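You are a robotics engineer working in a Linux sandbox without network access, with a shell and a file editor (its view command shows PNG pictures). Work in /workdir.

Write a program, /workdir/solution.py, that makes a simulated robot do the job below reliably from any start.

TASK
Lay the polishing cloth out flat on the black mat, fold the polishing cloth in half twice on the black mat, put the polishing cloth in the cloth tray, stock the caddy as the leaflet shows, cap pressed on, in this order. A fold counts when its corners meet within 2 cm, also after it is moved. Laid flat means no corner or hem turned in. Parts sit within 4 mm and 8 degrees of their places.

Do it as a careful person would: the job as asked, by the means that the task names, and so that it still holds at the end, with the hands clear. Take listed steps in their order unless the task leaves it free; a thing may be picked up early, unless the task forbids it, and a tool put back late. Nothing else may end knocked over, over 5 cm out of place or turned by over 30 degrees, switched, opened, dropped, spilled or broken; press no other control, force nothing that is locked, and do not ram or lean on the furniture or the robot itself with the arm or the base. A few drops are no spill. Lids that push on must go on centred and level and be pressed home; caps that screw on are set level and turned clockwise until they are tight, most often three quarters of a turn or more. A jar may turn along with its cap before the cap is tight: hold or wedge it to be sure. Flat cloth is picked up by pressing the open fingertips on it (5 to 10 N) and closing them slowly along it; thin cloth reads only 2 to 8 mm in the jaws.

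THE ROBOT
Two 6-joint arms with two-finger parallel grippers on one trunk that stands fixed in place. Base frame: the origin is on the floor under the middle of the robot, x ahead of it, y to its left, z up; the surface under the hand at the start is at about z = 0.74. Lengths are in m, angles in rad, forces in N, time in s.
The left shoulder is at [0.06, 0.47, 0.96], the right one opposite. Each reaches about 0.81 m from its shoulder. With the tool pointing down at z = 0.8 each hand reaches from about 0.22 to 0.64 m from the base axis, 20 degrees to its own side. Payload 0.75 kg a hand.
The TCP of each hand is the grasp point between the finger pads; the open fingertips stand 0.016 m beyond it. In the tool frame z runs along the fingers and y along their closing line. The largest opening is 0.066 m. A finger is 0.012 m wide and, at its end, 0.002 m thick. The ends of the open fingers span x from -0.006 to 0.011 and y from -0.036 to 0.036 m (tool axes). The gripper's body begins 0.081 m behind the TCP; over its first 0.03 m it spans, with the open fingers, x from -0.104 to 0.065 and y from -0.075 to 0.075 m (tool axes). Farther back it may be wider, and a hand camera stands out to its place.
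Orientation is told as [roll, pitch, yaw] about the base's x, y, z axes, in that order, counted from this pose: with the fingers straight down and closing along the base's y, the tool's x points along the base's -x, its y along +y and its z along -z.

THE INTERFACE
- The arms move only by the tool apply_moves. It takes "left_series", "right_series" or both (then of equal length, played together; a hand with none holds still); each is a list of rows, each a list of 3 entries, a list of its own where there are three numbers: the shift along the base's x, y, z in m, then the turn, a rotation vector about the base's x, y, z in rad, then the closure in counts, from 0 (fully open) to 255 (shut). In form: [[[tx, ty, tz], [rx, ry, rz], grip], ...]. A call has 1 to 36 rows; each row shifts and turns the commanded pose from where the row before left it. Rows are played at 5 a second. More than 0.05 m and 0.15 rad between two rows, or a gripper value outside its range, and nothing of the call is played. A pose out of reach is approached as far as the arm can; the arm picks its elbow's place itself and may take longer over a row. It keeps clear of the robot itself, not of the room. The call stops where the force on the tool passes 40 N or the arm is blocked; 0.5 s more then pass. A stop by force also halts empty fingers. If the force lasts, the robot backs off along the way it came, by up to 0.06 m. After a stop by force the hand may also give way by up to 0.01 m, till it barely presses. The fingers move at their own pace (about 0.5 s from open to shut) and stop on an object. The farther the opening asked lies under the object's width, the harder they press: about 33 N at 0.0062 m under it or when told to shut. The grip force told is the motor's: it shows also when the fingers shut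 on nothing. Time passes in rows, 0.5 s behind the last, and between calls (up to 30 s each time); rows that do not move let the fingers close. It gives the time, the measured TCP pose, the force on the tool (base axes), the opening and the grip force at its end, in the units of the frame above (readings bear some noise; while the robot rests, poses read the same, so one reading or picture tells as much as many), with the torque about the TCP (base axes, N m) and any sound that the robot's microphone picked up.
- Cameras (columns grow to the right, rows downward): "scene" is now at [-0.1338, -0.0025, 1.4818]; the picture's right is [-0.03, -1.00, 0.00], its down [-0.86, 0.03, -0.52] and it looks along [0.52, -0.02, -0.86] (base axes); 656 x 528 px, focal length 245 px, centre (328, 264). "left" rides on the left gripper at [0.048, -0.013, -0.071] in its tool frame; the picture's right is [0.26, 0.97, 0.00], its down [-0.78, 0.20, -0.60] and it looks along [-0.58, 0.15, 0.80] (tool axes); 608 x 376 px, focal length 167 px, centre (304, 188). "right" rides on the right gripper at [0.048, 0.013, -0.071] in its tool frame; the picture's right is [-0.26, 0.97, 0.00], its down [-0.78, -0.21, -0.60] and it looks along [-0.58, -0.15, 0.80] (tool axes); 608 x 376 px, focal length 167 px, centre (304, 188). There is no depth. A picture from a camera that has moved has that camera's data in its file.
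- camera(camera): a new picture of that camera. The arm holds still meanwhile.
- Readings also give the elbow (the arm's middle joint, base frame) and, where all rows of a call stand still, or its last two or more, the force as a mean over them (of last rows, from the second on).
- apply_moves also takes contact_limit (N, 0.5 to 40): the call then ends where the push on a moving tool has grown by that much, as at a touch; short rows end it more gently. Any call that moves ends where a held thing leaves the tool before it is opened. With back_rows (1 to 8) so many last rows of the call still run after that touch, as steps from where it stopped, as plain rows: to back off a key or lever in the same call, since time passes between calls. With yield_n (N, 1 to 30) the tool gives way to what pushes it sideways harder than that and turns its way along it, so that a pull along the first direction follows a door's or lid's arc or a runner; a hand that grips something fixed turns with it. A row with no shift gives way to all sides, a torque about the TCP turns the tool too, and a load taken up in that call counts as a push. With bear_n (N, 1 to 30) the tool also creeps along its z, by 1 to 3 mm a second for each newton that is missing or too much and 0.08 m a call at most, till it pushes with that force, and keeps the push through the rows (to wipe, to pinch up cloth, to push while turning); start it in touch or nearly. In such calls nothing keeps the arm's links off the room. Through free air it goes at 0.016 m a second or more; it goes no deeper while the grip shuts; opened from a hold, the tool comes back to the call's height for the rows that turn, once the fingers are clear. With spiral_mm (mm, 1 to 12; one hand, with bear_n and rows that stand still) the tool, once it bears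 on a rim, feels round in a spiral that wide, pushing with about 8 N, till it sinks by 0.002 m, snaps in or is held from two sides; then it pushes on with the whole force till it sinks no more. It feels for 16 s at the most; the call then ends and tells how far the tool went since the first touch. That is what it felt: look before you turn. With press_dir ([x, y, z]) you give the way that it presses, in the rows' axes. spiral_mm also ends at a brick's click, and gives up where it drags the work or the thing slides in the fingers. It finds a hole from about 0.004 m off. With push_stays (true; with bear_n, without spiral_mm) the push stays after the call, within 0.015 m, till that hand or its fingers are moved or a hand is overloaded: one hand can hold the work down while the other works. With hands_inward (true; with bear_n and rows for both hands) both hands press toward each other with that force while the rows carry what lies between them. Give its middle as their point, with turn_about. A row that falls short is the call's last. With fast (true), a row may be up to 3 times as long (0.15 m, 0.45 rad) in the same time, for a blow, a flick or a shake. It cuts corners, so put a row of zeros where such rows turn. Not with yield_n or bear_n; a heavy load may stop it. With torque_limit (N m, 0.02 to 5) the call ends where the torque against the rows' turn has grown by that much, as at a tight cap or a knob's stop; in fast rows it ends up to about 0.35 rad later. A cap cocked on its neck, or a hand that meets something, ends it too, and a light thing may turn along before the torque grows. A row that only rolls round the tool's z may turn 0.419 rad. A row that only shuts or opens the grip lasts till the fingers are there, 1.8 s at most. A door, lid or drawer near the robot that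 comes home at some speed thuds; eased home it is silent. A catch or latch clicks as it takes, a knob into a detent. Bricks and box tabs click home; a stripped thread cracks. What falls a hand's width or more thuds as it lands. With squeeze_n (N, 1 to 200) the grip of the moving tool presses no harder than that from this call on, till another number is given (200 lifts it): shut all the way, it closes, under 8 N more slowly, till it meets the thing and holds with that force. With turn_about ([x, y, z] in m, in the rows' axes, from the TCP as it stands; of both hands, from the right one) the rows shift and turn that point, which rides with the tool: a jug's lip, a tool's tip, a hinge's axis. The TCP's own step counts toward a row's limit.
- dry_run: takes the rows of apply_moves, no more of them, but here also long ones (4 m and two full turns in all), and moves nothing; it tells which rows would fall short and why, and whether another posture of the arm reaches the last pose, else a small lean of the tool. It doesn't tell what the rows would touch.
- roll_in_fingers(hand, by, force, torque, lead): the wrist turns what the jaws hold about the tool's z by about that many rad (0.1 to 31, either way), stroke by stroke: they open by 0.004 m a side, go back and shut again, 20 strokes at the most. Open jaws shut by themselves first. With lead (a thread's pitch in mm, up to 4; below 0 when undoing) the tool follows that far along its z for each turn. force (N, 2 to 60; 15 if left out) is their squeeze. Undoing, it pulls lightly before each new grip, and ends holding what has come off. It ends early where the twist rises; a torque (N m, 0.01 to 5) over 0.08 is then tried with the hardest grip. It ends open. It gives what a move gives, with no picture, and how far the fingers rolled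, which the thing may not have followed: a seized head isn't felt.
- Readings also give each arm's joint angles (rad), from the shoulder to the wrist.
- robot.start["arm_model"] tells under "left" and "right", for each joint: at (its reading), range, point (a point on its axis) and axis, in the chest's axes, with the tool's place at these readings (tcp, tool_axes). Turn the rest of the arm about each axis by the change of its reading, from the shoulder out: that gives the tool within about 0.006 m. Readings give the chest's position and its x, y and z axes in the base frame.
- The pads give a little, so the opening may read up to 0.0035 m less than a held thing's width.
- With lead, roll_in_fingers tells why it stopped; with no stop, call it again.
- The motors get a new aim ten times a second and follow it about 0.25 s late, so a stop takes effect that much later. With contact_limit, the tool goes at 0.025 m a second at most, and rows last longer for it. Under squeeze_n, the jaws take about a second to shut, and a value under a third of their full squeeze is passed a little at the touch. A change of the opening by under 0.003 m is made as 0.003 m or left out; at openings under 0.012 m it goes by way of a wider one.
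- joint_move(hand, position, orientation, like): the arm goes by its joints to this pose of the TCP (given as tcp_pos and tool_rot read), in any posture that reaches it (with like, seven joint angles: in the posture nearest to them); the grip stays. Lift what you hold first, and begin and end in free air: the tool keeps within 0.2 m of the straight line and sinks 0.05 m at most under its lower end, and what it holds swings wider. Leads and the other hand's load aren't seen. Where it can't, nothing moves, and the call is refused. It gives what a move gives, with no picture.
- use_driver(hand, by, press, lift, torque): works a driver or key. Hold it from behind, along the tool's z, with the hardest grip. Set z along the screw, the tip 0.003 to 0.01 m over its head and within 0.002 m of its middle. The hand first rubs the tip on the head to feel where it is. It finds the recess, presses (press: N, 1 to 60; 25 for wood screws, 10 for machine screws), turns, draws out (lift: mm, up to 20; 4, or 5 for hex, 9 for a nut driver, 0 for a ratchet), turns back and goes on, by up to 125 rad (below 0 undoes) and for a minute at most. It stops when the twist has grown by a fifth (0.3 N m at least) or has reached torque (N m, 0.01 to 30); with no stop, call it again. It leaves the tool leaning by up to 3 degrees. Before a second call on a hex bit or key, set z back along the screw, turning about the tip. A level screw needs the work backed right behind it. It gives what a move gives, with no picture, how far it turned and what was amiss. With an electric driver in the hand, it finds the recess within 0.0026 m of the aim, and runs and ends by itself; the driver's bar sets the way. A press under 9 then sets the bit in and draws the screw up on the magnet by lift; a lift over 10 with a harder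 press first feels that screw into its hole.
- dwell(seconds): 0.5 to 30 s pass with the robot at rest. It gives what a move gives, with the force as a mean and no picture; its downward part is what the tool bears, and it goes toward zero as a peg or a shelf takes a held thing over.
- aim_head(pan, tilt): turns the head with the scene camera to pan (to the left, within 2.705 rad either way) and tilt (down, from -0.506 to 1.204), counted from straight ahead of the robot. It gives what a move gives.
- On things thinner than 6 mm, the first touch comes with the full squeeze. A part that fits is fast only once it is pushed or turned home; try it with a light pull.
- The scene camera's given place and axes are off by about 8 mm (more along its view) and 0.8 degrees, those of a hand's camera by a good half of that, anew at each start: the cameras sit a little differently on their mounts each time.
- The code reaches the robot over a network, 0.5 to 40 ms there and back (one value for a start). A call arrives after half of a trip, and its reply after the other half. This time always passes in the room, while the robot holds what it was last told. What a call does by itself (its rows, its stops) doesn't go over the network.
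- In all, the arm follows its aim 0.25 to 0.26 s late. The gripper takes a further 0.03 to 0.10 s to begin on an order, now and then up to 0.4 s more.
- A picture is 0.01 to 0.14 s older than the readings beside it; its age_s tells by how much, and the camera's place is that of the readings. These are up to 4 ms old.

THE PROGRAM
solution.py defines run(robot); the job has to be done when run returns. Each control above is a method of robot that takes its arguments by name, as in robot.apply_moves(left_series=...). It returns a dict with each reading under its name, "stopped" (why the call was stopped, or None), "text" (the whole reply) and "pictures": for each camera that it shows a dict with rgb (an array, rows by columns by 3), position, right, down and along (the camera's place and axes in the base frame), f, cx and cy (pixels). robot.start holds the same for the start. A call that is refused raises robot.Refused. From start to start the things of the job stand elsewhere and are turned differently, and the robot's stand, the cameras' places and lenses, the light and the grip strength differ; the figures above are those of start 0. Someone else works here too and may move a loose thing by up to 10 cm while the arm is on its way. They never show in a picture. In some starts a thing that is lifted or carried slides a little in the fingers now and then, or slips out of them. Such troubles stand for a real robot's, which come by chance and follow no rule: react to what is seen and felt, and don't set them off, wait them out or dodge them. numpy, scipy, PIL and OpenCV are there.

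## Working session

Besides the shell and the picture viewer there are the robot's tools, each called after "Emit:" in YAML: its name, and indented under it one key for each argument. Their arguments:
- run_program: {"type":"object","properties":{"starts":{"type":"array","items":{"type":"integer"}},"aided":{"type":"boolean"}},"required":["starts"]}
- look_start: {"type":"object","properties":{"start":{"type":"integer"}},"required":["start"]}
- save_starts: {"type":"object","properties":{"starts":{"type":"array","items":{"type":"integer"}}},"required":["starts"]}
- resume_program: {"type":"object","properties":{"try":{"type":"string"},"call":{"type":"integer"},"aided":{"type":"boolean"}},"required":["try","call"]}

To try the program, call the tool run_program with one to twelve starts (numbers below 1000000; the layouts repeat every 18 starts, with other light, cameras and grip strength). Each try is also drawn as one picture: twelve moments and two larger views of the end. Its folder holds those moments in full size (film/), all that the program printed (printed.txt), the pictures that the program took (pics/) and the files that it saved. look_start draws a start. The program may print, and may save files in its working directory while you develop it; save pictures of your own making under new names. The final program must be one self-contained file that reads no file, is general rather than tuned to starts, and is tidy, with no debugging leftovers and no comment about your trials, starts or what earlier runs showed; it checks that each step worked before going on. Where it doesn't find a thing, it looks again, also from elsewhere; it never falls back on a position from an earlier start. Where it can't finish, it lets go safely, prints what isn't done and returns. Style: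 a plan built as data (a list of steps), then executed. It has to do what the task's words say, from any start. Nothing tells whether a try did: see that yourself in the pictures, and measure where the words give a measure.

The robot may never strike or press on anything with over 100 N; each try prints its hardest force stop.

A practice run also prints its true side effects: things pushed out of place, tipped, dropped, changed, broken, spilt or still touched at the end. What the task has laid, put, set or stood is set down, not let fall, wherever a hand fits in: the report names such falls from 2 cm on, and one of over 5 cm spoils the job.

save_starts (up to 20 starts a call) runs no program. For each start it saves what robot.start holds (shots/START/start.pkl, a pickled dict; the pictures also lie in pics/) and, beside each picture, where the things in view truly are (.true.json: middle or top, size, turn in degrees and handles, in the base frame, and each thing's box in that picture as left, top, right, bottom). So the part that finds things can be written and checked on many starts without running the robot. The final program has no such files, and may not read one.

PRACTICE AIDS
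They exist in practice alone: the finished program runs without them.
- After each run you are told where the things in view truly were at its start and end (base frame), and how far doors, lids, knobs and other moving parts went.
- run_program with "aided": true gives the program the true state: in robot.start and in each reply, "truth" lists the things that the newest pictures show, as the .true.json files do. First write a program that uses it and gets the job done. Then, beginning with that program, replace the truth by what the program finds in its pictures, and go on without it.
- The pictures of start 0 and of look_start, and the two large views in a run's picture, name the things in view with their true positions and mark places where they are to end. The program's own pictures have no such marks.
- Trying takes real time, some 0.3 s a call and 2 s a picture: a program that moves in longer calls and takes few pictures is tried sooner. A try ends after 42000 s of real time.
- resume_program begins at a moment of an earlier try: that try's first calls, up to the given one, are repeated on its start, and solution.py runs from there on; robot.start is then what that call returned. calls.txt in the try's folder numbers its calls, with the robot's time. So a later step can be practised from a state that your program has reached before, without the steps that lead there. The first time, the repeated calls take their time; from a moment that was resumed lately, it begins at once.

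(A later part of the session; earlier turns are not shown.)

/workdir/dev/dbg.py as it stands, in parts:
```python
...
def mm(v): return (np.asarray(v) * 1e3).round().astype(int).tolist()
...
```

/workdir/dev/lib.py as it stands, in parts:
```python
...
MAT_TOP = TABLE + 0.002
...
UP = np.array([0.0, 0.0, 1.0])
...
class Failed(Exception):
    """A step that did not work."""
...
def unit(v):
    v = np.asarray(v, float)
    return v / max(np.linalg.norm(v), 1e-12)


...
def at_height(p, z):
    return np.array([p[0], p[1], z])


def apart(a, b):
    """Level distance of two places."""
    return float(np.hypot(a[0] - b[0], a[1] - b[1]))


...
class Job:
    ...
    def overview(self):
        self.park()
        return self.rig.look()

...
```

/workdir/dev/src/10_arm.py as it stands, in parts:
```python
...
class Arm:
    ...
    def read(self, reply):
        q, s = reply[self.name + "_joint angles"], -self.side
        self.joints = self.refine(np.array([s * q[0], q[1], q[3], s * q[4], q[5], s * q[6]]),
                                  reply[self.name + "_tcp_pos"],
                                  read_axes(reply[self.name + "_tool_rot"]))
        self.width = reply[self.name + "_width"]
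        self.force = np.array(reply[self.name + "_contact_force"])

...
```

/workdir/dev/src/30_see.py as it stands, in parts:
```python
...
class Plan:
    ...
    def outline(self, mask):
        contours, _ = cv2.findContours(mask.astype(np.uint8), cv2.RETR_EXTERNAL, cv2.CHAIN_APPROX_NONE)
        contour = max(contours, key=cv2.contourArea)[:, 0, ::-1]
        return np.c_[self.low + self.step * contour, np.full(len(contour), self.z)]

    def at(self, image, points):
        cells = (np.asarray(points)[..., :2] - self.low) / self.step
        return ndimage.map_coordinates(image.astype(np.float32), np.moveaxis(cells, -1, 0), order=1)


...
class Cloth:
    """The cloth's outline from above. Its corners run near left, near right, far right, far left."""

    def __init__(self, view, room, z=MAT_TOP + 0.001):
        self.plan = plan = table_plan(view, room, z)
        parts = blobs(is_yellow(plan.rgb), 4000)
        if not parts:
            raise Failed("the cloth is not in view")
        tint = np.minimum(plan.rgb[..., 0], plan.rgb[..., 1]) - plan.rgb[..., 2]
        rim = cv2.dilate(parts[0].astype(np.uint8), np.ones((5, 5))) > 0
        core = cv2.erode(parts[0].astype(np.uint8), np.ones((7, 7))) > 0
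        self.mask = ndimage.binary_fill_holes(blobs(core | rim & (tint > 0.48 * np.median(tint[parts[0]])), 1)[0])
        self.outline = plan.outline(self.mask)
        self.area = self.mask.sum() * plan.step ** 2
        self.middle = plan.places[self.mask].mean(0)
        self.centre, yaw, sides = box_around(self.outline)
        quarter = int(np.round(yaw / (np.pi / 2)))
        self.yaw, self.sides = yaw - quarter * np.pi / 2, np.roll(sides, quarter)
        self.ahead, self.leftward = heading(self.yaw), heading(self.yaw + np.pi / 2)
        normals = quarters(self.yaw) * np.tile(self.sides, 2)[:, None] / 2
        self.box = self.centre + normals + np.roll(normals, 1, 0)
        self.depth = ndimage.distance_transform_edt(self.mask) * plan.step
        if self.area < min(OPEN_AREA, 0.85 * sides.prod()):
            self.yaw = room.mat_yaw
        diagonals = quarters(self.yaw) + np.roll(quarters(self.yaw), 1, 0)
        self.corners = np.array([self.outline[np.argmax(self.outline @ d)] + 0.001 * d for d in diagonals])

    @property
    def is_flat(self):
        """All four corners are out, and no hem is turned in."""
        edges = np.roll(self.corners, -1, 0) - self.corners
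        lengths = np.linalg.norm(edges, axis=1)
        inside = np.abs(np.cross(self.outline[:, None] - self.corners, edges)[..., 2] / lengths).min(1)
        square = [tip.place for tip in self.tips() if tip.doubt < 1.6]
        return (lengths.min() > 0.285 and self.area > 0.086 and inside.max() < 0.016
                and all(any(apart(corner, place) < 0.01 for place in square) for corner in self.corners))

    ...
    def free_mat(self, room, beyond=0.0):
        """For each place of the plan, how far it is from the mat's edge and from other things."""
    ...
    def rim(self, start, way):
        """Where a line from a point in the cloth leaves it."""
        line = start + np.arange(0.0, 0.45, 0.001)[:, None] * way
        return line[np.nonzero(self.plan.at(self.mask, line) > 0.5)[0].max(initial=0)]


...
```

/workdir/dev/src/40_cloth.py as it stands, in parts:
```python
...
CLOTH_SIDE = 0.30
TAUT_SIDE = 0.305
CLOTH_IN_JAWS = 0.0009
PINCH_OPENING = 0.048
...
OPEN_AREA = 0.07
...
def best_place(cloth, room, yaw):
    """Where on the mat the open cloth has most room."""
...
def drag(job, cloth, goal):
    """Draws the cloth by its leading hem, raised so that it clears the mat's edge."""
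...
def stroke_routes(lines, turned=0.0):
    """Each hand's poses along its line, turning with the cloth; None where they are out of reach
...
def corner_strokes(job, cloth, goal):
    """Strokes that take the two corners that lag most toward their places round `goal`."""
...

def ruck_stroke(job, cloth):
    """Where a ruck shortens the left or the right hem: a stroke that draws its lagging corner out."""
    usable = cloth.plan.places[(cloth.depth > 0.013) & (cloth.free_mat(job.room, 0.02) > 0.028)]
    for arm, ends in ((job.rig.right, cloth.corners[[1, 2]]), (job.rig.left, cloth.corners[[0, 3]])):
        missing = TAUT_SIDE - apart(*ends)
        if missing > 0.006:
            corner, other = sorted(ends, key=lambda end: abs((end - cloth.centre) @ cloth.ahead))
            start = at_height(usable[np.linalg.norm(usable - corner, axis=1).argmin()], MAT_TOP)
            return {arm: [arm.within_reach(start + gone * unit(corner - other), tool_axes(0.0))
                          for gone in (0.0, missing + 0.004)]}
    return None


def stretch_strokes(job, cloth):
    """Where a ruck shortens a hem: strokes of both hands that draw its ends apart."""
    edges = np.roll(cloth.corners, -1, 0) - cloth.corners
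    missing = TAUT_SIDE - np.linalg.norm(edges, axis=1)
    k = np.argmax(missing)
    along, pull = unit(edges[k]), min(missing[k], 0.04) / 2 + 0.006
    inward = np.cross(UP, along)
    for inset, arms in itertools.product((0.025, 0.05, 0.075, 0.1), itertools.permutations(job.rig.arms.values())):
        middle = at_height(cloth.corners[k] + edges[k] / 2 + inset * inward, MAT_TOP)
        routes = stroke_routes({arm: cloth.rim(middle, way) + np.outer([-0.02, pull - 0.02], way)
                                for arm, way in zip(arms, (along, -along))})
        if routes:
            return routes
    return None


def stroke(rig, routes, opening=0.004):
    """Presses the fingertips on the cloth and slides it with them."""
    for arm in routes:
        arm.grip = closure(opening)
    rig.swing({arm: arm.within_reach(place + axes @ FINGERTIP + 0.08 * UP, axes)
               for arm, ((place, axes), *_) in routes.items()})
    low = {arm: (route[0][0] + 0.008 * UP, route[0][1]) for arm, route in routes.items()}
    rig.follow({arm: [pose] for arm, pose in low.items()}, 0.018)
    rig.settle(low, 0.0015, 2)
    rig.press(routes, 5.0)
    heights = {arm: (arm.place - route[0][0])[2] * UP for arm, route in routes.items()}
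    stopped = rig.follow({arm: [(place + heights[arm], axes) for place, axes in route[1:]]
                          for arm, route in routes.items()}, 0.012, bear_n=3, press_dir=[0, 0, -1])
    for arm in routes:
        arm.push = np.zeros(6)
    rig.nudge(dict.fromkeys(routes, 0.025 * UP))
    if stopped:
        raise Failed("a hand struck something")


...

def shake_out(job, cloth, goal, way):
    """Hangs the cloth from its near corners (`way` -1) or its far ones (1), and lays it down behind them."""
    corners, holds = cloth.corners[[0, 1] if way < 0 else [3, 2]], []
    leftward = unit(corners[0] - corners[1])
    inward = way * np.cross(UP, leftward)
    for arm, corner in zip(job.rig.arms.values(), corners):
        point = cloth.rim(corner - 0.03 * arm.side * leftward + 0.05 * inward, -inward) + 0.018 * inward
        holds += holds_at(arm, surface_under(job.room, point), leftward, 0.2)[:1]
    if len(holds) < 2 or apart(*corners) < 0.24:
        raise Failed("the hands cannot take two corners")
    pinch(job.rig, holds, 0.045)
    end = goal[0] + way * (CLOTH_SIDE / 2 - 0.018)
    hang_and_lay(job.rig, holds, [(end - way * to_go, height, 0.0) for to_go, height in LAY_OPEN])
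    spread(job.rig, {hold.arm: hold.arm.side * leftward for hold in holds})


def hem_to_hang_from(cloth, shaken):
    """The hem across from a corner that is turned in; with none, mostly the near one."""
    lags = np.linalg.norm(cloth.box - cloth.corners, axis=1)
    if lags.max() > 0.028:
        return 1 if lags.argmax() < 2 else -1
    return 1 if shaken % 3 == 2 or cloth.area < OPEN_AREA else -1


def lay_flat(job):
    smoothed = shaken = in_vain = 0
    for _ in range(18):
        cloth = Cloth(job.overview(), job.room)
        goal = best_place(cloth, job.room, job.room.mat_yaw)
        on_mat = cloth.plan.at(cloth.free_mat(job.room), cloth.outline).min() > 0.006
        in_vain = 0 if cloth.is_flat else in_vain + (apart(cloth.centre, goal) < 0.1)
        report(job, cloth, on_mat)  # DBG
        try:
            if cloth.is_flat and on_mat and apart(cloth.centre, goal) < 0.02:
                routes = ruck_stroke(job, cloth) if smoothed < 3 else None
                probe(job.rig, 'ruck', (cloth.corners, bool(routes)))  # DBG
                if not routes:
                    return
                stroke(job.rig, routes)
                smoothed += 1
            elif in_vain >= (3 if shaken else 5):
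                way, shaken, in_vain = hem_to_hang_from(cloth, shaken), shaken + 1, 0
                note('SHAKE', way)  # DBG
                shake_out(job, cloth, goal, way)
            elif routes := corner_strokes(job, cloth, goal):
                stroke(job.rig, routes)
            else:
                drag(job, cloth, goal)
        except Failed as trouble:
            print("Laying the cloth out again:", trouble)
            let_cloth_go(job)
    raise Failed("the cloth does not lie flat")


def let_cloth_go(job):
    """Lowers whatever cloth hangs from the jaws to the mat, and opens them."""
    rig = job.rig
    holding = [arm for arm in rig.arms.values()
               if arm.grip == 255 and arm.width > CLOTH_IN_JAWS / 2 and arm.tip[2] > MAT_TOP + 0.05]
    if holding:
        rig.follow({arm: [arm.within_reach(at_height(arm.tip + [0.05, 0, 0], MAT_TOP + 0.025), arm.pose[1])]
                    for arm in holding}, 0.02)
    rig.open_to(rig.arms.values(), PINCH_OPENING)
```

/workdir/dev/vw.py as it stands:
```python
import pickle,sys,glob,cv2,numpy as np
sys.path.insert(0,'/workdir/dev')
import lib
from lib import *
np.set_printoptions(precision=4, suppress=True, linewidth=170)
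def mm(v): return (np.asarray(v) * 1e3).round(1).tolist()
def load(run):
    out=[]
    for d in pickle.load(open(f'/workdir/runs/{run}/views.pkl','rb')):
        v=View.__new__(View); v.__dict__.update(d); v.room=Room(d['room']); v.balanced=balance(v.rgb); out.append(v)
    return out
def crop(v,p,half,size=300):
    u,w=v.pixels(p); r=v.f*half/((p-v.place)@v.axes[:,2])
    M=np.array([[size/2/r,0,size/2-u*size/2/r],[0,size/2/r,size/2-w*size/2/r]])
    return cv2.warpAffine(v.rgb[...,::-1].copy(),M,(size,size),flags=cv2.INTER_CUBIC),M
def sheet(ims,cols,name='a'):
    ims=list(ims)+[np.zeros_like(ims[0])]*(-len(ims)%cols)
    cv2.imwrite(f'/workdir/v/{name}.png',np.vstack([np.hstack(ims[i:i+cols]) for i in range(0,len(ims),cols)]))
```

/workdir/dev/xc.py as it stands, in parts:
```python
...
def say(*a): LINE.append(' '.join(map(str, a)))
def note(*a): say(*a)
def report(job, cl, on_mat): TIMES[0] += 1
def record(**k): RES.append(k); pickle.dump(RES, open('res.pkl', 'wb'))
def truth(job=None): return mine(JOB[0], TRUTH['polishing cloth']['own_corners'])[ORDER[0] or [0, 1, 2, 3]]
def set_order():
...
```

View /workdir/v/a.png

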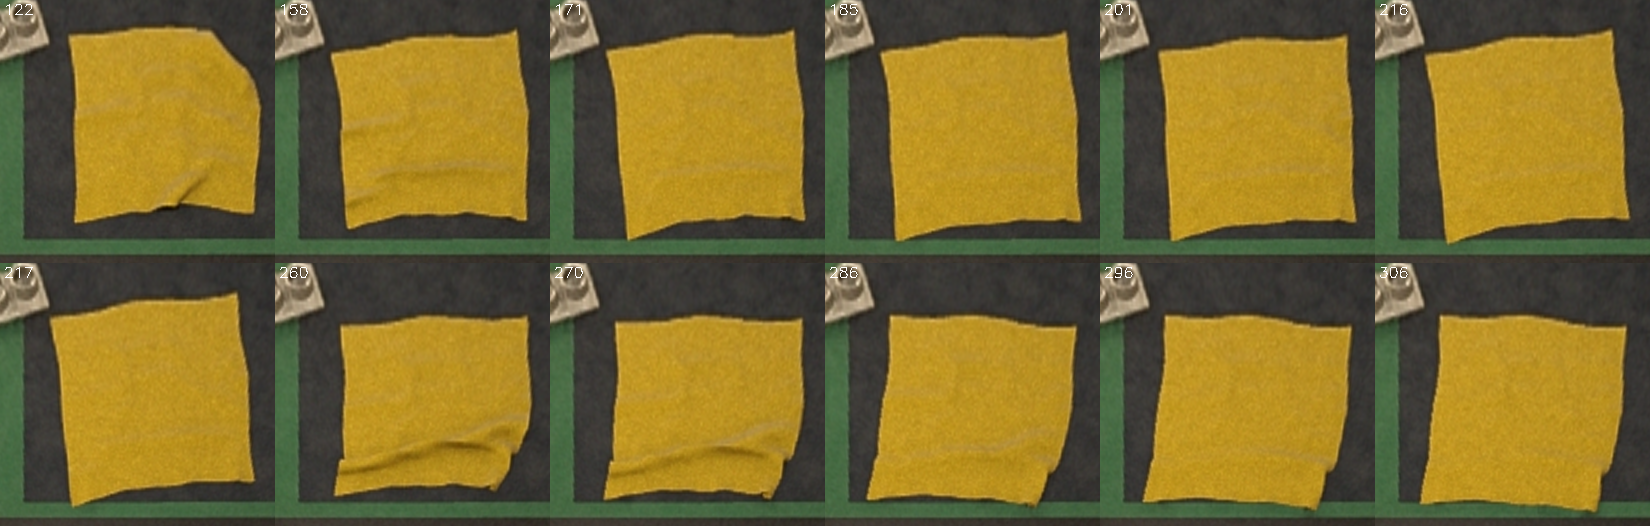

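```bash
cd /workdir; python3 - <<'E'
p='/workdir/dev/src/40_cloth.py'; s=open(p).read()
a=s.index("def ruck_stroke("); b=s.index("def stretch_strokes(")
s=s[:a]+s[b:]
a=s.index("def stretch_strokes("); b=s.index("def stroke(rig")
s=s[:a]+'''def stretch_strokes(job, cloth):
    """Where a ruck shortens a hem: strokes of both hands that draw its ends apart."""
    k = np.argmax(SMOOTH_HEMS - cloth.hems)
    if cloth.hems[k] > SMOOTH_HEMS[k] or cloth.lags.max() > 0.04 or cloth.area < OPEN_AREA:
        return None
    ends = cloth.corners[[k, (k + 1) % 4]]
    along, pull = unit(ends[1] - ends[0]), min(CLOTH_SIDE - cloth.hems[k], 0.035) / 2 + 0.009
    for inset, arms in itertools.product((0.025, 0.05, 0.075, 0.1), itertools.permutations(job.rig.arms.values())):
        middle = at_height(ends.mean(0) + inset * np.cross(UP, along), MAT_TOP)
        routes = stroke_routes({arm: cloth.rim(middle, way) + np.outer([-0.02, pull - 0.02], way)
                                for arm, way in zip(arms, (along, -along))})
        if routes:
            return routes
    return None


'''+s[b:]
s=s.replace("TAUT_SIDE = 0.305\n","# The near, right, far and left hem are at least so long where they have no ruck.\nSMOOTH_HEMS = np.array([0.294, 0.299, 0.294, 0.299])\n")
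a=s.index("def hem_to_hang_from("); b=s.index("def let_cloth_go(job):")
s=s[:a]+'''def lay_flat(job):
    """Drags and strokes the cloth to its place, stretches it there, and shakes it out where that is in vain."""
    stretches, patience = 4, 5
    for _ in range(20):
        cloth = Cloth(job.overview(), job.room)
        goal = best_place(cloth, job.room, job.room.mat_yaw)
        in_place = (apart(cloth.centre, goal) < 0.02
                    and cloth.plan.at(cloth.free_mat(job.room), cloth.outline).min() > 0.006)
        patience -= apart(cloth.centre, goal) < 0.1 and not cloth.is_flat
        stretch = in_place and stretches and stretch_strokes(job, cloth)
        report(job, cloth, in_place)  # DBG
        if in_place and cloth.is_flat and not stretch:
            return
        try:
            if not patience:
                stretches, patience = 4, 5
                note('SHAKE')  # DBG
                shake_out(job, cloth, goal)
            elif stretch:
                stretches -= 1
                stroke(job.rig, stretch)
            elif routes := corner_strokes(job, cloth, goal):
                stroke(job.rig, routes)
            else:
                drag(job, cloth, goal)
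        except Failed as trouble:
            print(f"Laying the cloth out again: {trouble}.")
            let_cloth_go(job)
    raise Failed("the cloth does not lie flat")


'''+s[b:]
s=s.replace('''def shake_out(job, cloth, goal, way):
    """Hangs the cloth from its near corners (`way` -1) or its far ones (1), and lays it down behind them."""
    corners, holds = cloth.corners[[0, 1] if way < 0 else [3, 2]], []
''','''def shake_out(job, cloth, goal):
    """Hangs the cloth from the sounder of its near and far hems, and lays it down behind that."""
    way = -1 if cloth.hems[0] - cloth.lags[:2].sum() > cloth.hems[2] - cloth.lags[2:].sum() else 1
    corners, holds = cloth.corners[[0, 1] if way < 0 else [3, 2]], []
''')
open(p,'w').write(s)
p='/workdir/dev/src/30_see.py'; s=open(p).read()
s=s.replace('''for d in diagonals])

    @property''','''for d in diagonals])
        self.hems = np.linalg.norm(np.roll(self.corners, -1, 0) - self.corners, axis=1)
        self.lags = np.linalg.norm(box - self.corners, axis=1)

    @property''').replace("self.box = self.centre","box = self.centre")
s=s.replace('''        lengths = np.linalg.norm(edges, axis=1)
        inside = np.abs(np.cross(self.outline[:, None] - self.corners, edges)[..., 2] / lengths).min(1)''','''        inside = np.abs(np.cross(self.outline[:, None] - self.corners, edges)[..., 2] / self.hems).min(1)''').replace("return (lengths.min() > 0.285","return (self.hems.min() > 0.285")
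s=s.replace('''"""The cloth's outline from above. Its corners run near left, near right, far right, far left."""''','''"""The cloth's outline from above. Its corners run near left, near right, far right, far left;
    each lags behind a corner of the box round the outline, and a hem runs from it to the next."""''')
open(p,'w').write(s)
p='/workdir/dev/xc.py'; s=open(p).read()
s=s.replace("def report(job, cl, on_mat): TIMES[0] += 1","def report(job, cl, on_mat):\n    TIMES[0] += 1\n    if on_mat: say('FN'[not cl.is_flat] + ','.join('%d' % (h - 300) for h in mm(cl.hems)))")
open(p,'w').write(s)
E
grep -n "TAUT_SIDE\|\.box\b" dev/src/*.py; cat dev/x46.py; cat dev/src/10_arm.py
```

```text
VARS = [dict()]
def main(robot):
    V = variant() % len(VARS); globals().update(VARS[V]); say('V%d' % V); PICS.extend(['held', 'smooth']); STOP[0] = True
    try:
        job = JOB[0] = Job(Spy(robot)); undone = execute(job, PLAN[:8]); say(undone)
    except SystemError: pass
    finally: print(' | '.join(LINE))
# ---------------------------------------------------------------- arms

UPPER_ARM = np.array([0.05955, 0.0, 0.3])
FOREARM = 0.3
HAND_LENGTH = 0.1997
JOINT_LOW = np.array([-3.0, -1.75, 0.36, -3.0, -1.75, -2.98])
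JOINT_HIGH = np.array([3.0, 1.19, 3.04, 3.0, 2.12, 2.98])
JOINT_PLAY = np.array([2.0, 8.5, 6.0, 1.0, 2.0, 3.5]) * 1e-3
JOINT_STIFFNESS = np.array([90.0, 205.0, 265.0, 45.0, 105.0, 20.0])
ARM_ERROR_SPREAD = np.r_[[0.008] * 3, [0.006] * 2, 0.015, 0.008, 0.008, [0.04] * 3,
                         [0.006] * 3, [0.006] * 3]
NO_ERROR = np.zeros(len(ARM_ERROR_SPREAD))
OPENING = 0.066
FINGERTIP = np.array([0.0035, 0.0, 0.016])
# The hand as balls in the tool's frame: x, y, z, radius. A finger's y counts from its pad.
FINGER_BALLS = np.array([[0.003, 0.001, 0.011, 0.005], [0.003, 0.004, -0.002, 0.007],
                         [0.002, 0.008, -0.020, 0.011], [0.0, 0.013, -0.042, 0.018],
                         [0.0, 0.016, -0.066, 0.022]])
HAND_BALLS = np.array([[0.0, 0.048, -0.100, 0.030], [0.0, -0.048, -0.100, 0.030],
                       [0.0, 0.0, -0.105, 0.038], [0.052, 0.0, -0.078, 0.022],
                       [-0.050, 0.0, -0.135, 0.030], [-0.095, 0.012, -0.125, 0.032],
                       [-0.095, -0.012, -0.125, 0.032], [0.0, 0.0, -0.150, 0.040]])


def read_axes(angles):
    return Rotation.from_euler("xyz", angles).as_matrix() @ FINGERS_DOWN


def picture_axes(picture):
    u, _, v = np.linalg.svd(np.stack([picture["right"], picture["down"], picture["along"]], 1))
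    return u @ v


class Arm:
    """Kinematics of one arm. `error` holds the shoulder's shift and tilt, the joints'
    offsets and the shift and turn of the camera's mount."""

    def __init__(self, name, start):
        self.name = name
        self.side = 1 if name == "left" else -1
        self.shoulder = np.add(start["chest position"], start["arm_model"][name]["point"][1])
        self.error = NO_ERROR
        self.lead = np.zeros(6)
        self.push = np.zeros(6)
        self.grip = 0
        self.read(start)
        picture = start["pictures"][name]
        place, axes = self.forward(self.joints, NO_ERROR)
        self.mount = axes.T @ (picture["position"] - place), axes.T @ picture_axes(picture)

    def read(self, reply):
        q, s = reply[self.name + "_joint angles"], -self.side
        self.joints = self.refine(np.array([s * q[0], q[1], q[3], s * q[4], q[5], s * q[6]]),
                                  reply[self.name + "_tcp_pos"],
                                  read_axes(reply[self.name + "_tool_rot"]))
        self.width = reply[self.name + "_width"]
        self.force = np.array(reply[self.name + "_contact_force"])

    def refine(self, joints, place, axes):
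        """Coarse joint readings, sharpened by the pose read with them."""
        def miss(q):
            p, r = self.forward(q, NO_ERROR)
            return np.r_[p - place, 0.2 * turn_vector(r @ axes.T)]
        now = miss(joints)
        slope = np.stack([(miss(joints + d) - now) / 1e-5 for d in 1e-5 * np.eye(6)], 1)
        return joints - np.linalg.solve(slope.T @ slope + 1e-3 * np.eye(6), slope.T @ now)

    def chain(self, joints, error=None):
        """Elbow, wrist and the tool's axes."""
        e = self.error if error is None else error
        q = joints + e[5:11]
        waist = turn([e[3], e[4], 0.0]) @ rot_z(q[0])
        elbow = self.shoulder + e[:3] + waist @ rot_y(q[1]) @ UPPER_ARM
        forearm = waist @ rot_y(q[1] + q[2])
        axes = forearm @ rot_z(q[3]) @ rot_y(q[4]) @ rot_z(q[5])
        return elbow, elbow + FOREARM * forearm[:, 2], axes

    def forward(self, joints, error=None):
        _, wrist, axes = self.chain(joints, error)
        return wrist + HAND_LENGTH * axes[:, 2], axes

    def camera_pose(self, joints, error=None):
        e = self.error if error is None else error
        place, axes = self.forward(joints, e)
        return place + axes @ (self.mount[0] + e[11:14]), axes @ turn(e[14:17]) @ self.mount[1]

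    def inverse(self, place, axes, near=None):
        """Joint readings for a true pose, the wrist unrolled or else nearest to `near`."""
        e = self.error
        base = turn([e[3], e[4], 0.0])
        wrist = base.T @ (place - HAND_LENGTH * axes[:, 2] - self.shoulder - e[:3])
        upper, span = np.linalg.norm(UPPER_ARM), np.linalg.norm(wrist)
        cosine = (span ** 2 - upper ** 2 - FOREARM ** 2) / (2 * upper * FOREARM)
        if abs(cosine) >= 1:
            return None
        bend, crook = np.arccos(cosine), np.arctan2(UPPER_ARM[0], UPPER_ARM[2])
        waist = bearing(wrist)
        lift = (np.arctan2(np.hypot(wrist[0], wrist[1]), wrist[2]) - crook
                - np.arctan2(FOREARM * np.sin(bend), upper + FOREARM * cosine))
        m = (base @ rot_z(waist) @ rot_y(lift + bend + crook)).T @ axes
        roll, pitch = np.arctan2(m[1, 2], m[0, 2]), np.arccos(np.clip(m[2, 2], -1, 1))
        options = []
        for r, p in ((roll, pitch), (wrap(roll + np.pi), -pitch)):
            rest = (rot_z(r) @ rot_y(p)).T @ m
            options.append(np.array([waist, lift, bend + crook, r, p, bearing(rest[:, 0])]) - e[5:11])
        best = min(options, key=lambda q: abs(q[3] - (0.0 if near is None else near[3])))
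        return best if (best > JOINT_LOW).all() and (best < JOINT_HIGH).all() else None

    @property
    def pose(self):
        return self.forward(self.joints)

    @property
    def place(self):
        return self.pose[0]

    @property
    def tip(self):
        place, axes = self.pose
        return place + axes @ FINGERTIP

    def give(self, force, offset):
        """How far the soft joints give when the tool's point `offset` pushes with `force`."""
        poses = [self.forward(self.joints + d) for d in np.r_[np.zeros((1, 6)), 1e-5 * np.eye(6)]]
        points = np.array([place + axes @ offset for place, axes in poses])
        return (points[1:] - points[0]) @ force / 1e-5 / JOINT_STIFFNESS

    def balls(self, joints, width):
        """Middles and radii of balls that fill the fingers, the hand and the forearm."""
        elbow, wrist, axes = self.chain(joints)
        finger = FINGER_BALLS + [0.0, width / 2, 0.0, 0.0]
        hand = np.r_[finger, finger * [1, -1, 1, 1], HAND_BALLS]
        middles = wrist + (hand[:, :3] + [0.0, 0.0, HAND_LENGTH]) @ axes.T
        return np.r_[middles, np.linspace(wrist, elbow, 6)], np.r_[hand[:, 3], [0.05] * 6]

    def outward(self, place):
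        return bearing(np.asarray(place)[:2] - self.shoulder[:2])

    def strain(self, pose):
        """Grows as a pose nears full stretch, a straight wrist or a joint's end."""
        q = self.inverse(*pose)
        if q is None or q[2] < 0.42:
            return np.inf
        return (4 * max(0.0, 0.75 - q[2]) + 4 * max(0.0, 0.4 - q[4]) + 0.2 * abs(q[3])
                + max(0.0, abs(q[5]) - 2.2))

    def within_reach(self, point, axes, offset=FINGERTIP):
        """The pose with the tool's point `offset` at `point`, leaning outward if it has to."""
        hinge = np.cross(heading(self.outward(point)), UP)
        for elbow, lean in itertools.product((0.55, 0.4), np.arange(0.0, 1.0, 0.03)):
            leaning = turn(lean * hinge) @ axes
            joints = self.inverse(point - leaning @ offset, leaning)
            if joints is not None and joints[2] > elbow:
                return point - leaning @ offset, leaning
        raise Failed(f"a place is out of the {self.name} arm's reach")


def flipped(joints):
    """The same pose with the wrist rolled half round and bent the other way."""
    return np.r_[joints[:3], wrap(joints[3] + np.pi), -joints[4], wrap(joints[5] + np.pi)]


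def gap_between(a, b):
    """The least gap of two sets of balls."""
    return float((np.linalg.norm(a[0][:, None] - b[0], axis=2) - a[1][:, None] - b[1]).min())


def closure(width):
    return int(round(np.clip(255 * (1 - width / OPENING), 0, 255)))


def blend(a, b, share):
    return a[0] + share * (b[0] - a[0]), turn(share * turn_vector(b[1] @ a[1].T)) @ a[1]


def steps_between(a, b, pace):
    """Rows needed from one pose to the next at `pace` metres a row."""
    spin = np.linalg.norm(turn_vector(b[1] @ a[1].T))
    return max(np.linalg.norm(b[0] - a[0]) / pace, spin / min(0.11, 6 * pace))


class Rig:
    """The robot, moved in true poses."""

    def __init__(self, robot):
        self.robot = robot
        self.arms = {name: Arm(name, robot.start) for name in HANDS}
        self.left, self.right = self.arms["left"], self.arms["right"]
        self.scene_error = np.zeros(6)
        self.snaps = 0

    def call(self, control, **arguments):
        try:
            reply = getattr(self.robot, control)(**arguments)
        except self.robot.Refused as refusal:
            raise Failed(f"the robot refused a move ({refusal})") from None
        self.snaps += "snap" in reply["text"].partition("heard:")[2].partition("\n")[0]
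        for arm in self.arms.values():
            arm.read(reply)
            if reply["stopped"]:
                arm.push, arm.lead = np.zeros(6), np.zeros(6)
        return reply

    def rows(self, arm, path):
        """Rows along a joint path, led by the joints' friction."""
        rows, before = [], arm.joints
        aim = arm.forward(before + arm.lead, NO_ERROR)
        for joints in path:
            arm.lead = np.clip(arm.lead + 8 * (joints - before), -JOINT_PLAY, JOINT_PLAY)
            place, axes = arm.forward(joints + arm.lead, NO_ERROR)
            shift, spin = place - aim[0], turn_vector(axes @ aim[1].T)
            share = min(1.0, 0.0495 / (np.linalg.norm(shift) + 1e-9),
                        0.148 / (np.linalg.norm(spin) + 1e-9))
            rows.append([(share * shift).tolist(), (share * spin).tolist(), arm.grip])
            aim, before = (aim[0] + share * shift, turn(share * spin) @ aim[1]), joints
        return rows

    def play(self, paths, **options):
        """Runs joint paths of equal length; tells why they were stopped, if they were."""
        series = {arm.name + "_series": self.rows(arm, path) for arm, path in paths.items()}
        for first in range(0, len(next(iter(series.values()))), 36):
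            part = {name: rows[first:first + 36] for name, rows in series.items()}
            stopped = self.call("apply_moves", **part, **options)["stopped"]
            if stopped:
                return stopped
        return None

    def follow(self, routes, pace=0.025, **options):
        """Straight lines through each arm's poses, the arms keeping in step."""
        poses = {arm: [arm.pose] + list(route) for arm, route in routes.items()}
        paths = {arm: [arm.joints] for arm in routes}
        for leg in range(len(next(iter(routes.values())))):
            count = max(steps_between(p[leg], p[leg + 1], pace) for p in poses.values())
            count = max(1, int(np.ceil(count - 0.05)))
            for (arm, p), k in itertools.product(poses.items(), range(1, count + 1)):
                joints = arm.inverse(*blend(p[leg], p[leg + 1], k / count), near=paths[arm][-1])
                if joints is None and k == count:
                    raise Failed(f"a place is out of the {arm.name} arm's reach")
                paths[arm].append(paths[arm][-1] if joints is None else joints)
        return self.play({arm: path[1:] for arm, path in paths.items()}, **options)

    def settle(self, goals, within=0.001, tries=4):
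        """Corrects what the soft joints have left undone."""
        for _ in range(tries):
            off = {arm: [goal] for arm, goal in goals.items()
                   if steps_between(arm.pose, goal, within) > 1}
            if not off or self.follow(off):
                break

    def swing(self, goals, pace=0.04):
        """Goes by the joints, through free air."""
        ends = {arm: arm.inverse(*goal) for arm, goal in goals.items()}
        if any(end is None for end in ends.values()):
            raise Failed("a place is out of reach")
        plain = {arm: end for arm, end in ends.items() if min(arm.joints[4], end[4]) > 0.12}
        count = 1
        for arm, end in plain.items():
            poses = [arm.forward(q) for q in np.linspace(arm.joints, end, 9)]
            longest = max(steps_between(a, b, pace) for a, b in zip(poses, poses[1:]))
            count = max(count, int(np.ceil(8 * longest)))
        if plain and self.play({arm: np.linspace(arm.joints, end, count + 1)[1:] for arm, end in plain.items()}):
            raise Failed("a hand was stopped on its way")
        for arm, end in ends.items():
            if arm not in plain or np.abs(arm.joints - end).max() > 0.3:
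                self.take_posture(arm, end)

    def take_posture(self, arm, joints):
        place, axes = arm.forward(joints, NO_ERROR)
        q, s, before = joints.tolist(), -arm.side, arm.joints
        self.call("joint_move", hand=arm.name, position=place.tolist(),
                  orientation=Rotation.from_matrix(axes @ FINGERS_DOWN).as_euler("xyz").tolist(),
                  like=[s * q[0], q[1], 0.0, q[2], s * q[3], q[4], s * q[5]])
        arm.lead = JOINT_PLAY * np.sign(joints - before)
        if np.linalg.norm(arm.place - arm.forward(joints)[0]) > 0.04:
            raise Failed(f"the {arm.name} arm did not arrive")

    def stand(self, closures, **options):
        """Rows that only work the fingers."""
        series = {}
        for arm, values in closures.items():
            series[arm.name + "_series"] = [[[0, 0, 0], [0, 0, 0], int(v)] for v in values]
            arm.grip = int(values[-1])
        return self.call("apply_moves", **series, **options)

    def bear(self, forces, offset=FINGERTIP):
        """Aims the joints so far beyond where they are that the tools push straight, without drift."""
        series = {}
        for arm, force in forces.items():
            push = arm.give(force, offset)
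            old, new = (arm.forward(arm.joints + q, NO_ERROR) for q in (arm.push, push))
            count = int(np.ceil(steps_between(old, new, 0.006))) + 1
            row = [((new[0] - old[0]) / count).tolist(), (turn_vector(new[1] @ old[1].T) / count).tolist(), arm.grip]
            series[arm], arm.push = [row] * count, push
        length = max(map(len, series.values())) + 2
        return self.call("apply_moves", **{
            arm.name + "_series": rows + [[[0, 0, 0], [0, 0, 0], arm.grip]] * (length - len(rows))
            for arm, rows in series.items()})["stopped"]

    def press(self, arms, force, offset=FINGERTIP):
        """Comes down from just above a surface till each tool bears on it with about `force`."""
        asked = dict.fromkeys(arms, 0.0)
        missing = dict.fromkeys(arms, force + 2.0)
        for _ in range(6):
            asked = {arm: asked[arm] + missing[arm] for arm in missing}
            if self.bear({arm: -value * UP for arm, value in asked.items()}, offset):
                raise Failed("a hand struck something")
            missing = {arm: force - arm.force[2] for arm in asked if abs(force - arm.force[2]) > 0.2 * force}
            if not missing:
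                break

    def ease(self, arms):
        self.bear({arm: np.zeros(3) for arm in arms})

    def nudge(self, shifts, closures=None, rows=2):
        """Shifts the commanded poses, whatever the hands touch, while the fingers go to `closures`."""
        series = {}
        for arm, shift in shifts.items():
            last = arm.grip if closures is None else closures
            grips, arm.grip = np.linspace(arm.grip, last, rows + 1)[1:], last
            series[arm.name + "_series"] = [[(shift / rows).tolist(), [0, 0, 0], int(g)] for g in grips]
        return self.call("apply_moves", **series)["stopped"]

    def open_to(self, arms, width):
        self.stand({arm: [closure(width)] * 2 for arm in arms})

    def look(self, arm=None):
        """A picture from a hand's camera, or else from the head's."""
        name = arm.name if arm else "scene"
        picture = self.robot.camera(camera=name)["pictures"][name]
        return View(self, arm, picture)
```

```bash
cd /workdir; cat runs/129_start467/printed.txt | cut -c1-600; cat dev/src/50_things.py; grep -l plan_move dev/*.py
```

```text
Could not lay the cloth out flat: the cloth does not lie flat.
Could not lay the cloth out flat: the cloth does not lie flat.
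   [call 384 stopped: stopped in row 10 (left hand): it sank and bears again, or is held from two sides; the commanded pose is now the measured one]
Looking again for the dropper cap: no hand can take the dropper cap where it is.
Looking again for the dropper cap: no hand can take the dropper cap where it is.
Looking again for the dropper cap: no hand can take the dropper cap where it is.
Looking again for the dropper cap: no hand can take the dropper cap where it is.
Looking again for the dropper cap: no hand can take the dropper cap where it is.
Looking again for the dropper cap: no hand can take the dropper cap where it is.
Looking again for the dropper cap: no hand can take the dropper cap where it is.
Looking again for the dropper cap: no hand can take the dropper cap where it is.
Could not press the cap on: the dropper cap is not in its place.
V0 | FAIL@193 | FAIL@343 | SPIRAL [1, -1, -1] | FAIL@442 | END ttle[1, 0, 2]  cap[175, -500, -76] t90 ower[-1, 1, 2] tube[1, 0, 1] | ['lay the cloth out flat', 'make room for folding', 'fold the cloth in half', 'turn the halved cloth', 'fold the cloth in half again', 'put the cloth in the tray', 'press the cap on']
# ---------------------------------------------------------------- the caddy and its parts

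def is_blue(c):
    return (c[..., 2] > 1.22 * c[..., 1]) & (c[..., 2] > 1.8 * c[..., 0]) & (c[..., 2] > 28)


def is_red(c):
    return (c[..., 1] < 0.42 * c[..., 0]) & (c[..., 0] > 24)


def is_amber(c):
    return (c[..., 1] > 0.34 * c[..., 0]) & (c[..., 1] < 0.72 * c[..., 0]) & (c[..., 2] < 0.62 * c[..., 1])


def is_brown(c):
    return is_amber(c) & (c[..., 0] > 24) & (c[..., 0] < 128)


def is_orange(c):
    return is_amber(c) & (c[..., 0] > 80)


def is_dark(c):
    return c.max(-1) < 70


@dataclass(frozen=True)
class Kind:
    """A round thing: rows of height, radius and the colour up to the next row; the rows of
    the mark that it is found by; and where and how hard it is gripped."""
    name: str
    profile: tuple
    mark: slice = None
    grip_height: float = 0.0
    squeeze: float = 0.0

    @property
    def height(self):
        return self.profile[-1][0]

    @property
    def radius(self):
        return max(row[1] for row in self.profile)

    def slices(self, step):
        """Heights and radii at even steps."""
        heights = np.linspace(0.0, self.height, int(self.height / step) + 2)
        return heights, np.interp(heights, *list(zip(*self.profile))[:2])


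BOTTLE = Kind("dropper bottle", ((0.0, 0.015, is_brown), (0.016, 0.015, is_pale), (0.047, 0.015, is_brown),
                                 (0.053, 0.0145, is_brown), (0.059, 0.008, is_brown), (0.062, 0.007, is_pale),
                                 (0.080, 0.002, is_pale)), slice(2, 6), 0.042, 12.0)
BLOWER = Kind("dust blower", ((0.0, 0.012, is_blue), (0.008, 0.0195, is_blue), (0.020, 0.0225, is_blue),
                              (0.034, 0.023, is_blue), (0.053, 0.0205, is_blue), (0.065, 0.0135, is_blue),
                              (0.070, 0.007, is_blue), (0.071, 0.0045, is_dark), (0.115, 0.002, is_dark)),
              slice(0, 7), 0.033, 12.0)
TUBE = Kind("swab tube", ((0.0, 0.0105, is_pale), (0.069, 0.0105, is_pale), (0.070, 0.0115, is_orange),
                          (0.081, 0.0115, is_orange)), slice(2, 4), 0.066, 12.0)
CAP = Kind("dropper cap", ((0.0, 0.01, is_red), (0.024, 0.0095, is_red)), slice(0, 2), 0.012, 200.0)
KINDS = BOTTLE, CAP, BLOWER, TUBE
CAP_SEAT = 0.062
CADDY_SIDES = np.array([0.161, 0.071])
CADDY_PLATE = 0.010
WELL_FLOOR = 0.012
WELL_RIM = 0.032
WELL_WALL = 0.0035
# Place along the caddy and inner radius.
WELLS = {BOTTLE: (-0.0528, 0.0165), BLOWER: (0.0045, 0.0247), TUBE: (0.0587, 0.0117)}
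ROUND = np.array([heading(a) for a in np.linspace(0, 2 * np.pi, 24, endpoint=False)])


@dataclass
class Part:
    """A round thing's place: the middle of its foot, and the way to its top."""
    kind: Kind
    foot: np.ndarray
    axis: np.ndarray

    @classmethod
    def resting(cls, kind, middle, floor, yaw=None):
        """Standing, or lying toward `yaw`, with its mark's middle above `middle`."""
        if yaw is None:
            return cls(kind, at_height(middle, floor), UP)
        height = np.mean([row[0] for row in kind.profile[kind.mark]])
        return cls(kind, at_height(middle, floor + kind.radius) - height * heading(yaw), heading(yaw))

    @property
    def upright(self):
        return self.axis[2] > 0.9

    def at(self, height):
        return self.foot + np.multiply.outer(height, self.axis)

    def spokes(self):
        first = unit(np.cross(self.axis, [1.0, 0.0, 0.0] if self.upright else UP))
        return ROUND @ np.array([first, np.cross(self.axis, first), self.axis])

    def mark_points(self):
        return np.concatenate([self.at(h) + r * self.spokes() for h, r, _ in self.kind.profile[self.kind.mark]])

    def balls(self):
        heights, radii = self.kind.slices(0.01)
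        return self.at(np.clip(heights, radii / 2, self.kind.height - radii / 2)), radii

    def gaps(self, points):
        """How far the points lie from the part."""
        heights, radii = self.kind.slices(0.004)
        along = (points - self.foot) @ self.axis
        out = np.linalg.norm(points - self.at(along), axis=1)
        return np.hypot(along[:, None] - heights, np.maximum(out[:, None] - radii, 0.0)).min(1)

    def likeness(self, view):
        """The share of its visible skin that has the right colour in the picture."""
        rows = self.kind.profile + ((self.kind.height, 0.0, None),)
        spokes, hits, weights = self.spokes(), [], []
        for (h0, r0, colour), (h1, r1, _) in zip(rows, rows[1:]):
            normals = (h1 - h0) * spokes + (r0 - r1) * self.axis
            for share in (0.2, 0.5, 0.8):
                h, r = h0 + share * (h1 - h0), r0 + share * (r1 - r0)
                points = self.at(h) + r * spokes
                facing = normals @ unit(view.place - self.at(h))
                shown = facing > 0.3 * np.linalg.norm(normals[0])
                hits.append(colour(view.colours(points[shown])))
                weights.append(r * facing[shown])
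        return float(np.concatenate(hits) @ np.concatenate(weights) / np.concatenate(weights).sum())


def hollowness(view, cap):
    """Above zero where the cap's foot shows a dark hole, below zero where its top does."""
    way = np.sign(cap.axis @ (view.place - cap.at(CAP.height / 2)))
    end = cap.at(CAP.height * (way > 0))
    middle, ring = (np.median(view.colours(end + radius * cap.spokes())[:, 0]) for radius in (0.002, 0.008))
    return -way * np.log((ring + 3) / (middle + 3))


def mark_reach(view, blob, colour):
    """How far a coloured blob reaches in the picture toward all sides, finer than a pixel."""
    tint = view.balanced @ ([0.0, -1.1, 1.0] if colour is is_blue else [1.0, -1.25, 0.0])
    near = cv2.dilate(blob.astype(np.uint8), np.ones((5, 5))) > 0
    pixels = (np.argwhere(near)[:, None, ::-1] + np.mgrid[-1:2, -1:2].reshape(2, -1).T / 3).reshape(-1, 2)
    core = np.argwhere(ndimage.binary_erosion(blob))[:, ::-1]
    return (np.r_[pixels[sample(tint, pixels) > 0.3 * np.median(tint[blob])], core] @ ROUND[:, :2].T).max(0)


def fit_mark(view, reach, placed, guess):
    """Varies the numbers that `placed` turns into a part till its mark covers the blob."""
    def miss(numbers):
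        model = (view.pixels(placed(numbers[1:]).mark_points()) @ ROUND[:, :2].T).max(0)
        return np.r_[model + numbers[0] - reach, numbers[0] + 0.5]
    fit = least_squares(miss, np.r_[0.0, guess], loss="cauchy", f_scale=0.7, x_scale="jac", max_nfev=30)
    return placed(fit.x[1:]), float(np.median(np.abs(fit.fun)))


def find_part(view, kind, floor_at, allowed, may_lie=True):
    """The likeliest part of a kind in a picture, standing or lying at an allowed place, or None."""
    mark = kind.profile[kind.mark]
    colour, height, best = mark[0][2], np.mean([row[0] for row in mark]), (0.55, None)
    for blob in blobs(colour(view.balanced), 5)[:25]:
        pixel, guesses = np.argwhere(blob).mean(0)[::-1], []
        for yaw in [None, *np.arange(0.0, 6.2 * may_lie, np.pi / 6)]:
            floor = floor_at(view.on_level(pixel, TABLE + height))
            middle = view.on_level(pixel, floor + (height if yaw is None else kind.radius))
            if allowed(middle):
                part = Part.resting(kind, middle, floor, yaw)
                area = cv2.contourArea(cv2.convexHull(view.pixels(part.mark_points()).astype(np.float32)))
                if 0.2 < blob.sum() / area < 1.7:
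                    guesses.append((part.likeness(view) + 0.1 * part.upright, floor, middle, yaw))
        for _, floor, middle, yaw in sorted(guesses, key=first_item, reverse=True)[:7 if kind is CAP else 2]:
            part, miss = fit_mark(view, mark_reach(view, blob, colour),
                                  lambda n: Part.resting(kind, n, floor, *n[2:]),
                                  middle[:2] if yaw is None else np.r_[middle[:2], yaw])
            miss *= np.linalg.norm(part.foot - view.place) / view.f
            best = max(best, (part.likeness(view) + 0.15 * (part.upright != (kind is CAP and may_lie)) - miss / 0.008, part), key=first_item)
    return best[1]


@dataclass
class Caddy:
    """The middle of the caddy's underside, and the way from the bottle's well to the tube's."""
    middle: np.ndarray
    yaw: float

    def seat(self, kind):
        """A part in its place."""
        if kind is CAP:
            return Part(CAP, self.seat(BOTTLE).at(CAP_SEAT), UP)
        return Part(kind, self.middle + WELLS[kind][0] * heading(self.yaw) + WELL_FLOOR * UP, UP)

    def wells(self):
        return [Part(Kind("well", ((0.0, inner + WELL_WALL), (WELL_RIM, inner + WELL_WALL))),
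                     self.middle + along * heading(self.yaw), UP) for along, inner in WELLS.values()]


def caddy_edges():
    """The plate's outline and the wells' inner rims: points, ways to the bright side, and whose they are."""
    edges = [(np.r_[(way / 2 + s * np.cross(UP, way))[:2] * CADDY_SIDES, CADDY_PLATE], -way, "plate")
             for way in quarters(0.0) for s in np.linspace(-0.45, 0.45, 12)]
    edges += [([along, 0.0, WELL_RIM] + inner * way, way, kind.name) for kind, (along, inner) in WELLS.items() for way in ROUND]
    return [np.array(column) for column in zip(*edges)]


def fit_caddy(view, rough, stocked, wanted):
    """The caddy near a rough place, and how well its edges show. The rim of the wanted part's well counts most."""
    light = np.log(view.balanced[..., 0] + 8.0)
    points, ways, owners = caddy_edges()

    def in_sight(pose):
        caddy = Caddy(at_height(pose, rough.middle[2]), pose[2])
        ends = caddy.middle + points @ rot_z(caddy.yaw).T
        rays = np.linspace(ends, (ends + view.place) / 2, 16).reshape(-1, 3)
        gaps = np.min([caddy.seat(kind).gaps(rays) for kind in stocked] + [np.ones(len(rays))], 0)
        return (gaps.reshape(16, -1).min(0) > 0.002) & view.shows(view.pixels(ends))

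    def best_near(pose, steps, counts, reach, weights):
        poses = pose + np.array(list(itertools.product(*(step * np.arange(-n, n + 1) for step, n in zip(steps, counts)))))
        turns = np.array([rot_z(yaw).T for yaw in poses[:, 2]])
        origins = np.c_[poses[:, :2], np.full(len(poses), rough.middle[2])][:, None]
        bright, dim = (sample(light, view.pixels(origins + (points + side * reach * ways) @ turns)) for side in (1, -1))
        scores = np.tanh((bright - dim) / 0.4) @ weights / max(weights.sum(), 1)
        return scores.max(), poses[scores.argmax()]

    fits = []
    for yaw in (rough.yaw, rough.yaw + np.pi):
        pose = np.r_[rough.middle[:2], yaw]
        for step, count, reach in ((0.004, 6, 0.004), (0.0015, 3, 0.002), (0.0005, 3, 0.0015)):
            score, pose = best_near(pose, (step, step, 15 * step), (count,) * 3, reach, in_sight(pose))
        caddy = Caddy(at_height(pose, rough.middle[2]), pose[2])
        fits.append((score + 0.5 * (BOTTLE in stocked) * caddy.seat(BOTTLE).likeness(view), score, pose))
    _, score, pose = max(fits, key=first_item)
    _, pose = best_near(pose, (0.00025, 0.00025, 0.0), (6, 6, 0), 0.0012,
                        in_sight(pose) * np.where(owners == wanted.name, 1.0, 0.2))
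    return Caddy(at_height(pose, rough.middle[2]), pose[2]), float(score)


def rough_caddy(view, room):
    """The caddy in the head's picture, whichever way round."""
    plan = table_plan(view, room, TABLE + 0.014, 0.002)
    white = ndimage.binary_fill_holes(ndimage.binary_closing(is_pale(plan.balanced) | is_blue(plan.balanced), iterations=3))
    best = (1.0, None)
    for part in blobs(ndimage.binary_opening(white & (plan.places[..., 1] < room.left), iterations=5), 1500):
        middle, yaw, sides = box_around(plan.outline(part))
        miss = np.abs(np.sort(sides)[::-1] - CADDY_SIDES - 0.008).max() / 0.045
        yaw += np.pi / 2 * (sides[1] > sides[0])
        on_mat = room.mat_margin(middle + np.outer([-0.07, 0.07], heading(yaw))).max() > 0
        best = min(best, (miss, Caddy(at_height(middle, TABLE + 0.001 * on_mat), yaw)), key=first_item)
    return best[1]


def find_leaflet(view, room):
    """The nearest corner and the far left corner of the room that the leaflet takes up."""
    plan = Plan(view, TABLE, (room.mat[0] + 0.15, room.right + 0.02), (room.far - 0.03, room.left), 0.003)
    for part in blobs(ndimage.binary_opening(is_pale(plan.balanced), iterations=3), 600):
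        places = plan.places[part]
        if places[:, 0].max() > room.far - 0.07 and np.ptp(places[:, 1]) > 0.2:
            return places.min(0), np.array([room.far, places[:, 1].max(), TABLE + 0.28])
    return np.array([room.far, room.right, TABLE]), np.array([room.far, room.left, TABLE + 0.28])


dev/lib.py
dev/p4.py
```

```bash
cd /workdir; ls shots | tr '\n' ' '; ls shots/17 shots/17/pics; cat dev/p4.py | head -60
```

```text
0 1 10 11 12 13 14 15 16 17 2 3 4 5 6 7 8 9 shots/17:
pics
start.pkl

shots/17/pics:
000_left.json
000_left.png
000_left.true.json
000_right.json
000_right.png
000_right.true.json
000_scene.json
000_scene.png
000_scene.true.json
import sys,time,json; sys.path.insert(0,'/workdir/dev')
from vw import *
from types import SimpleNamespace as NS
def world(s):
    T={}
    for f in glob.glob(f'/workdir/shots/{s}/pics/*.true.json'):
        for t in json.load(open(f))['things']: T[t['name']]=t
    if s==12: T['dropper cap']=dict(centre=[.686,-.524,.75],yaw=-96)
    st=pickle.load(open(f'/workdir/shots/{s}/start.pkl','rb'))
    rig=Rig(NS(start=st)); m=T['black mat']['top']
    job=NS(rig=rig,room=Room([m[0],m[1],0,.22,.993,-.647,.549,0]),leaflet=(np.array([.76,-.13,.74]),np.array([.99,.4,1.02])))
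    t=T['cloth tray']; job.tray=(at_height(t.get('centre') or t['top'],TRAY_FLOOR),np.radians(t['yaw']))
    t=T['cleaning caddy']; job.caddy=Caddy(at_height(t['centre'],TABLE),np.radians(t['yaw']))
    job.parts={k:Part.resting(k,T[k.name]['centre'],TABLE,np.radians(T[k.name]['yaw']+90) if k is CAP else None) for k in KINDS}
    return job
def desc(m):
    if not m: return 'NONE'
    def d(p):
        R=p[1]@FINGERS_DOWN; yaw=bearing(np.cross(R[:,1],UP)); lean=np.arctan2(p[1][:,2]@heading(yaw),-p[1][2,2])
        return '%4d/%3d/%.1f'%(np.degrees(wrap(yaw-m.arm.outward(p[0]))),np.degrees(lean),m.arm.strain(p))
    return 'h%d%s'%((m.route[0][0][2]-m.pick[0][2])*1e3,'v'*(len(m.route)-2))
if __name__=='__main__':
  for s in map(int,sys.argv[1:]):
    job=world(s); o=[]; t0=time.time()
    for k in KINDS:
        m=plan_move(job,job.rig.right,job.parts[k],relay_goals(job,k,k is CAP)); o.append(k.name[-4:]+' R '+desc(m))
        for g in (relay_goals(job,k,k is CAP) if k is CAP or not m else [m.goal])[:2]:
            o[-1]+='  L '+desc(plan_move(job,job.rig.left,g,[job.caddy.seat(k)],entry_depth(k)))
        job.parts[k]=job.caddy.seat(k)
    print(s,'%.0fs'%(time.time()-t0),' | '.join(o))
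```

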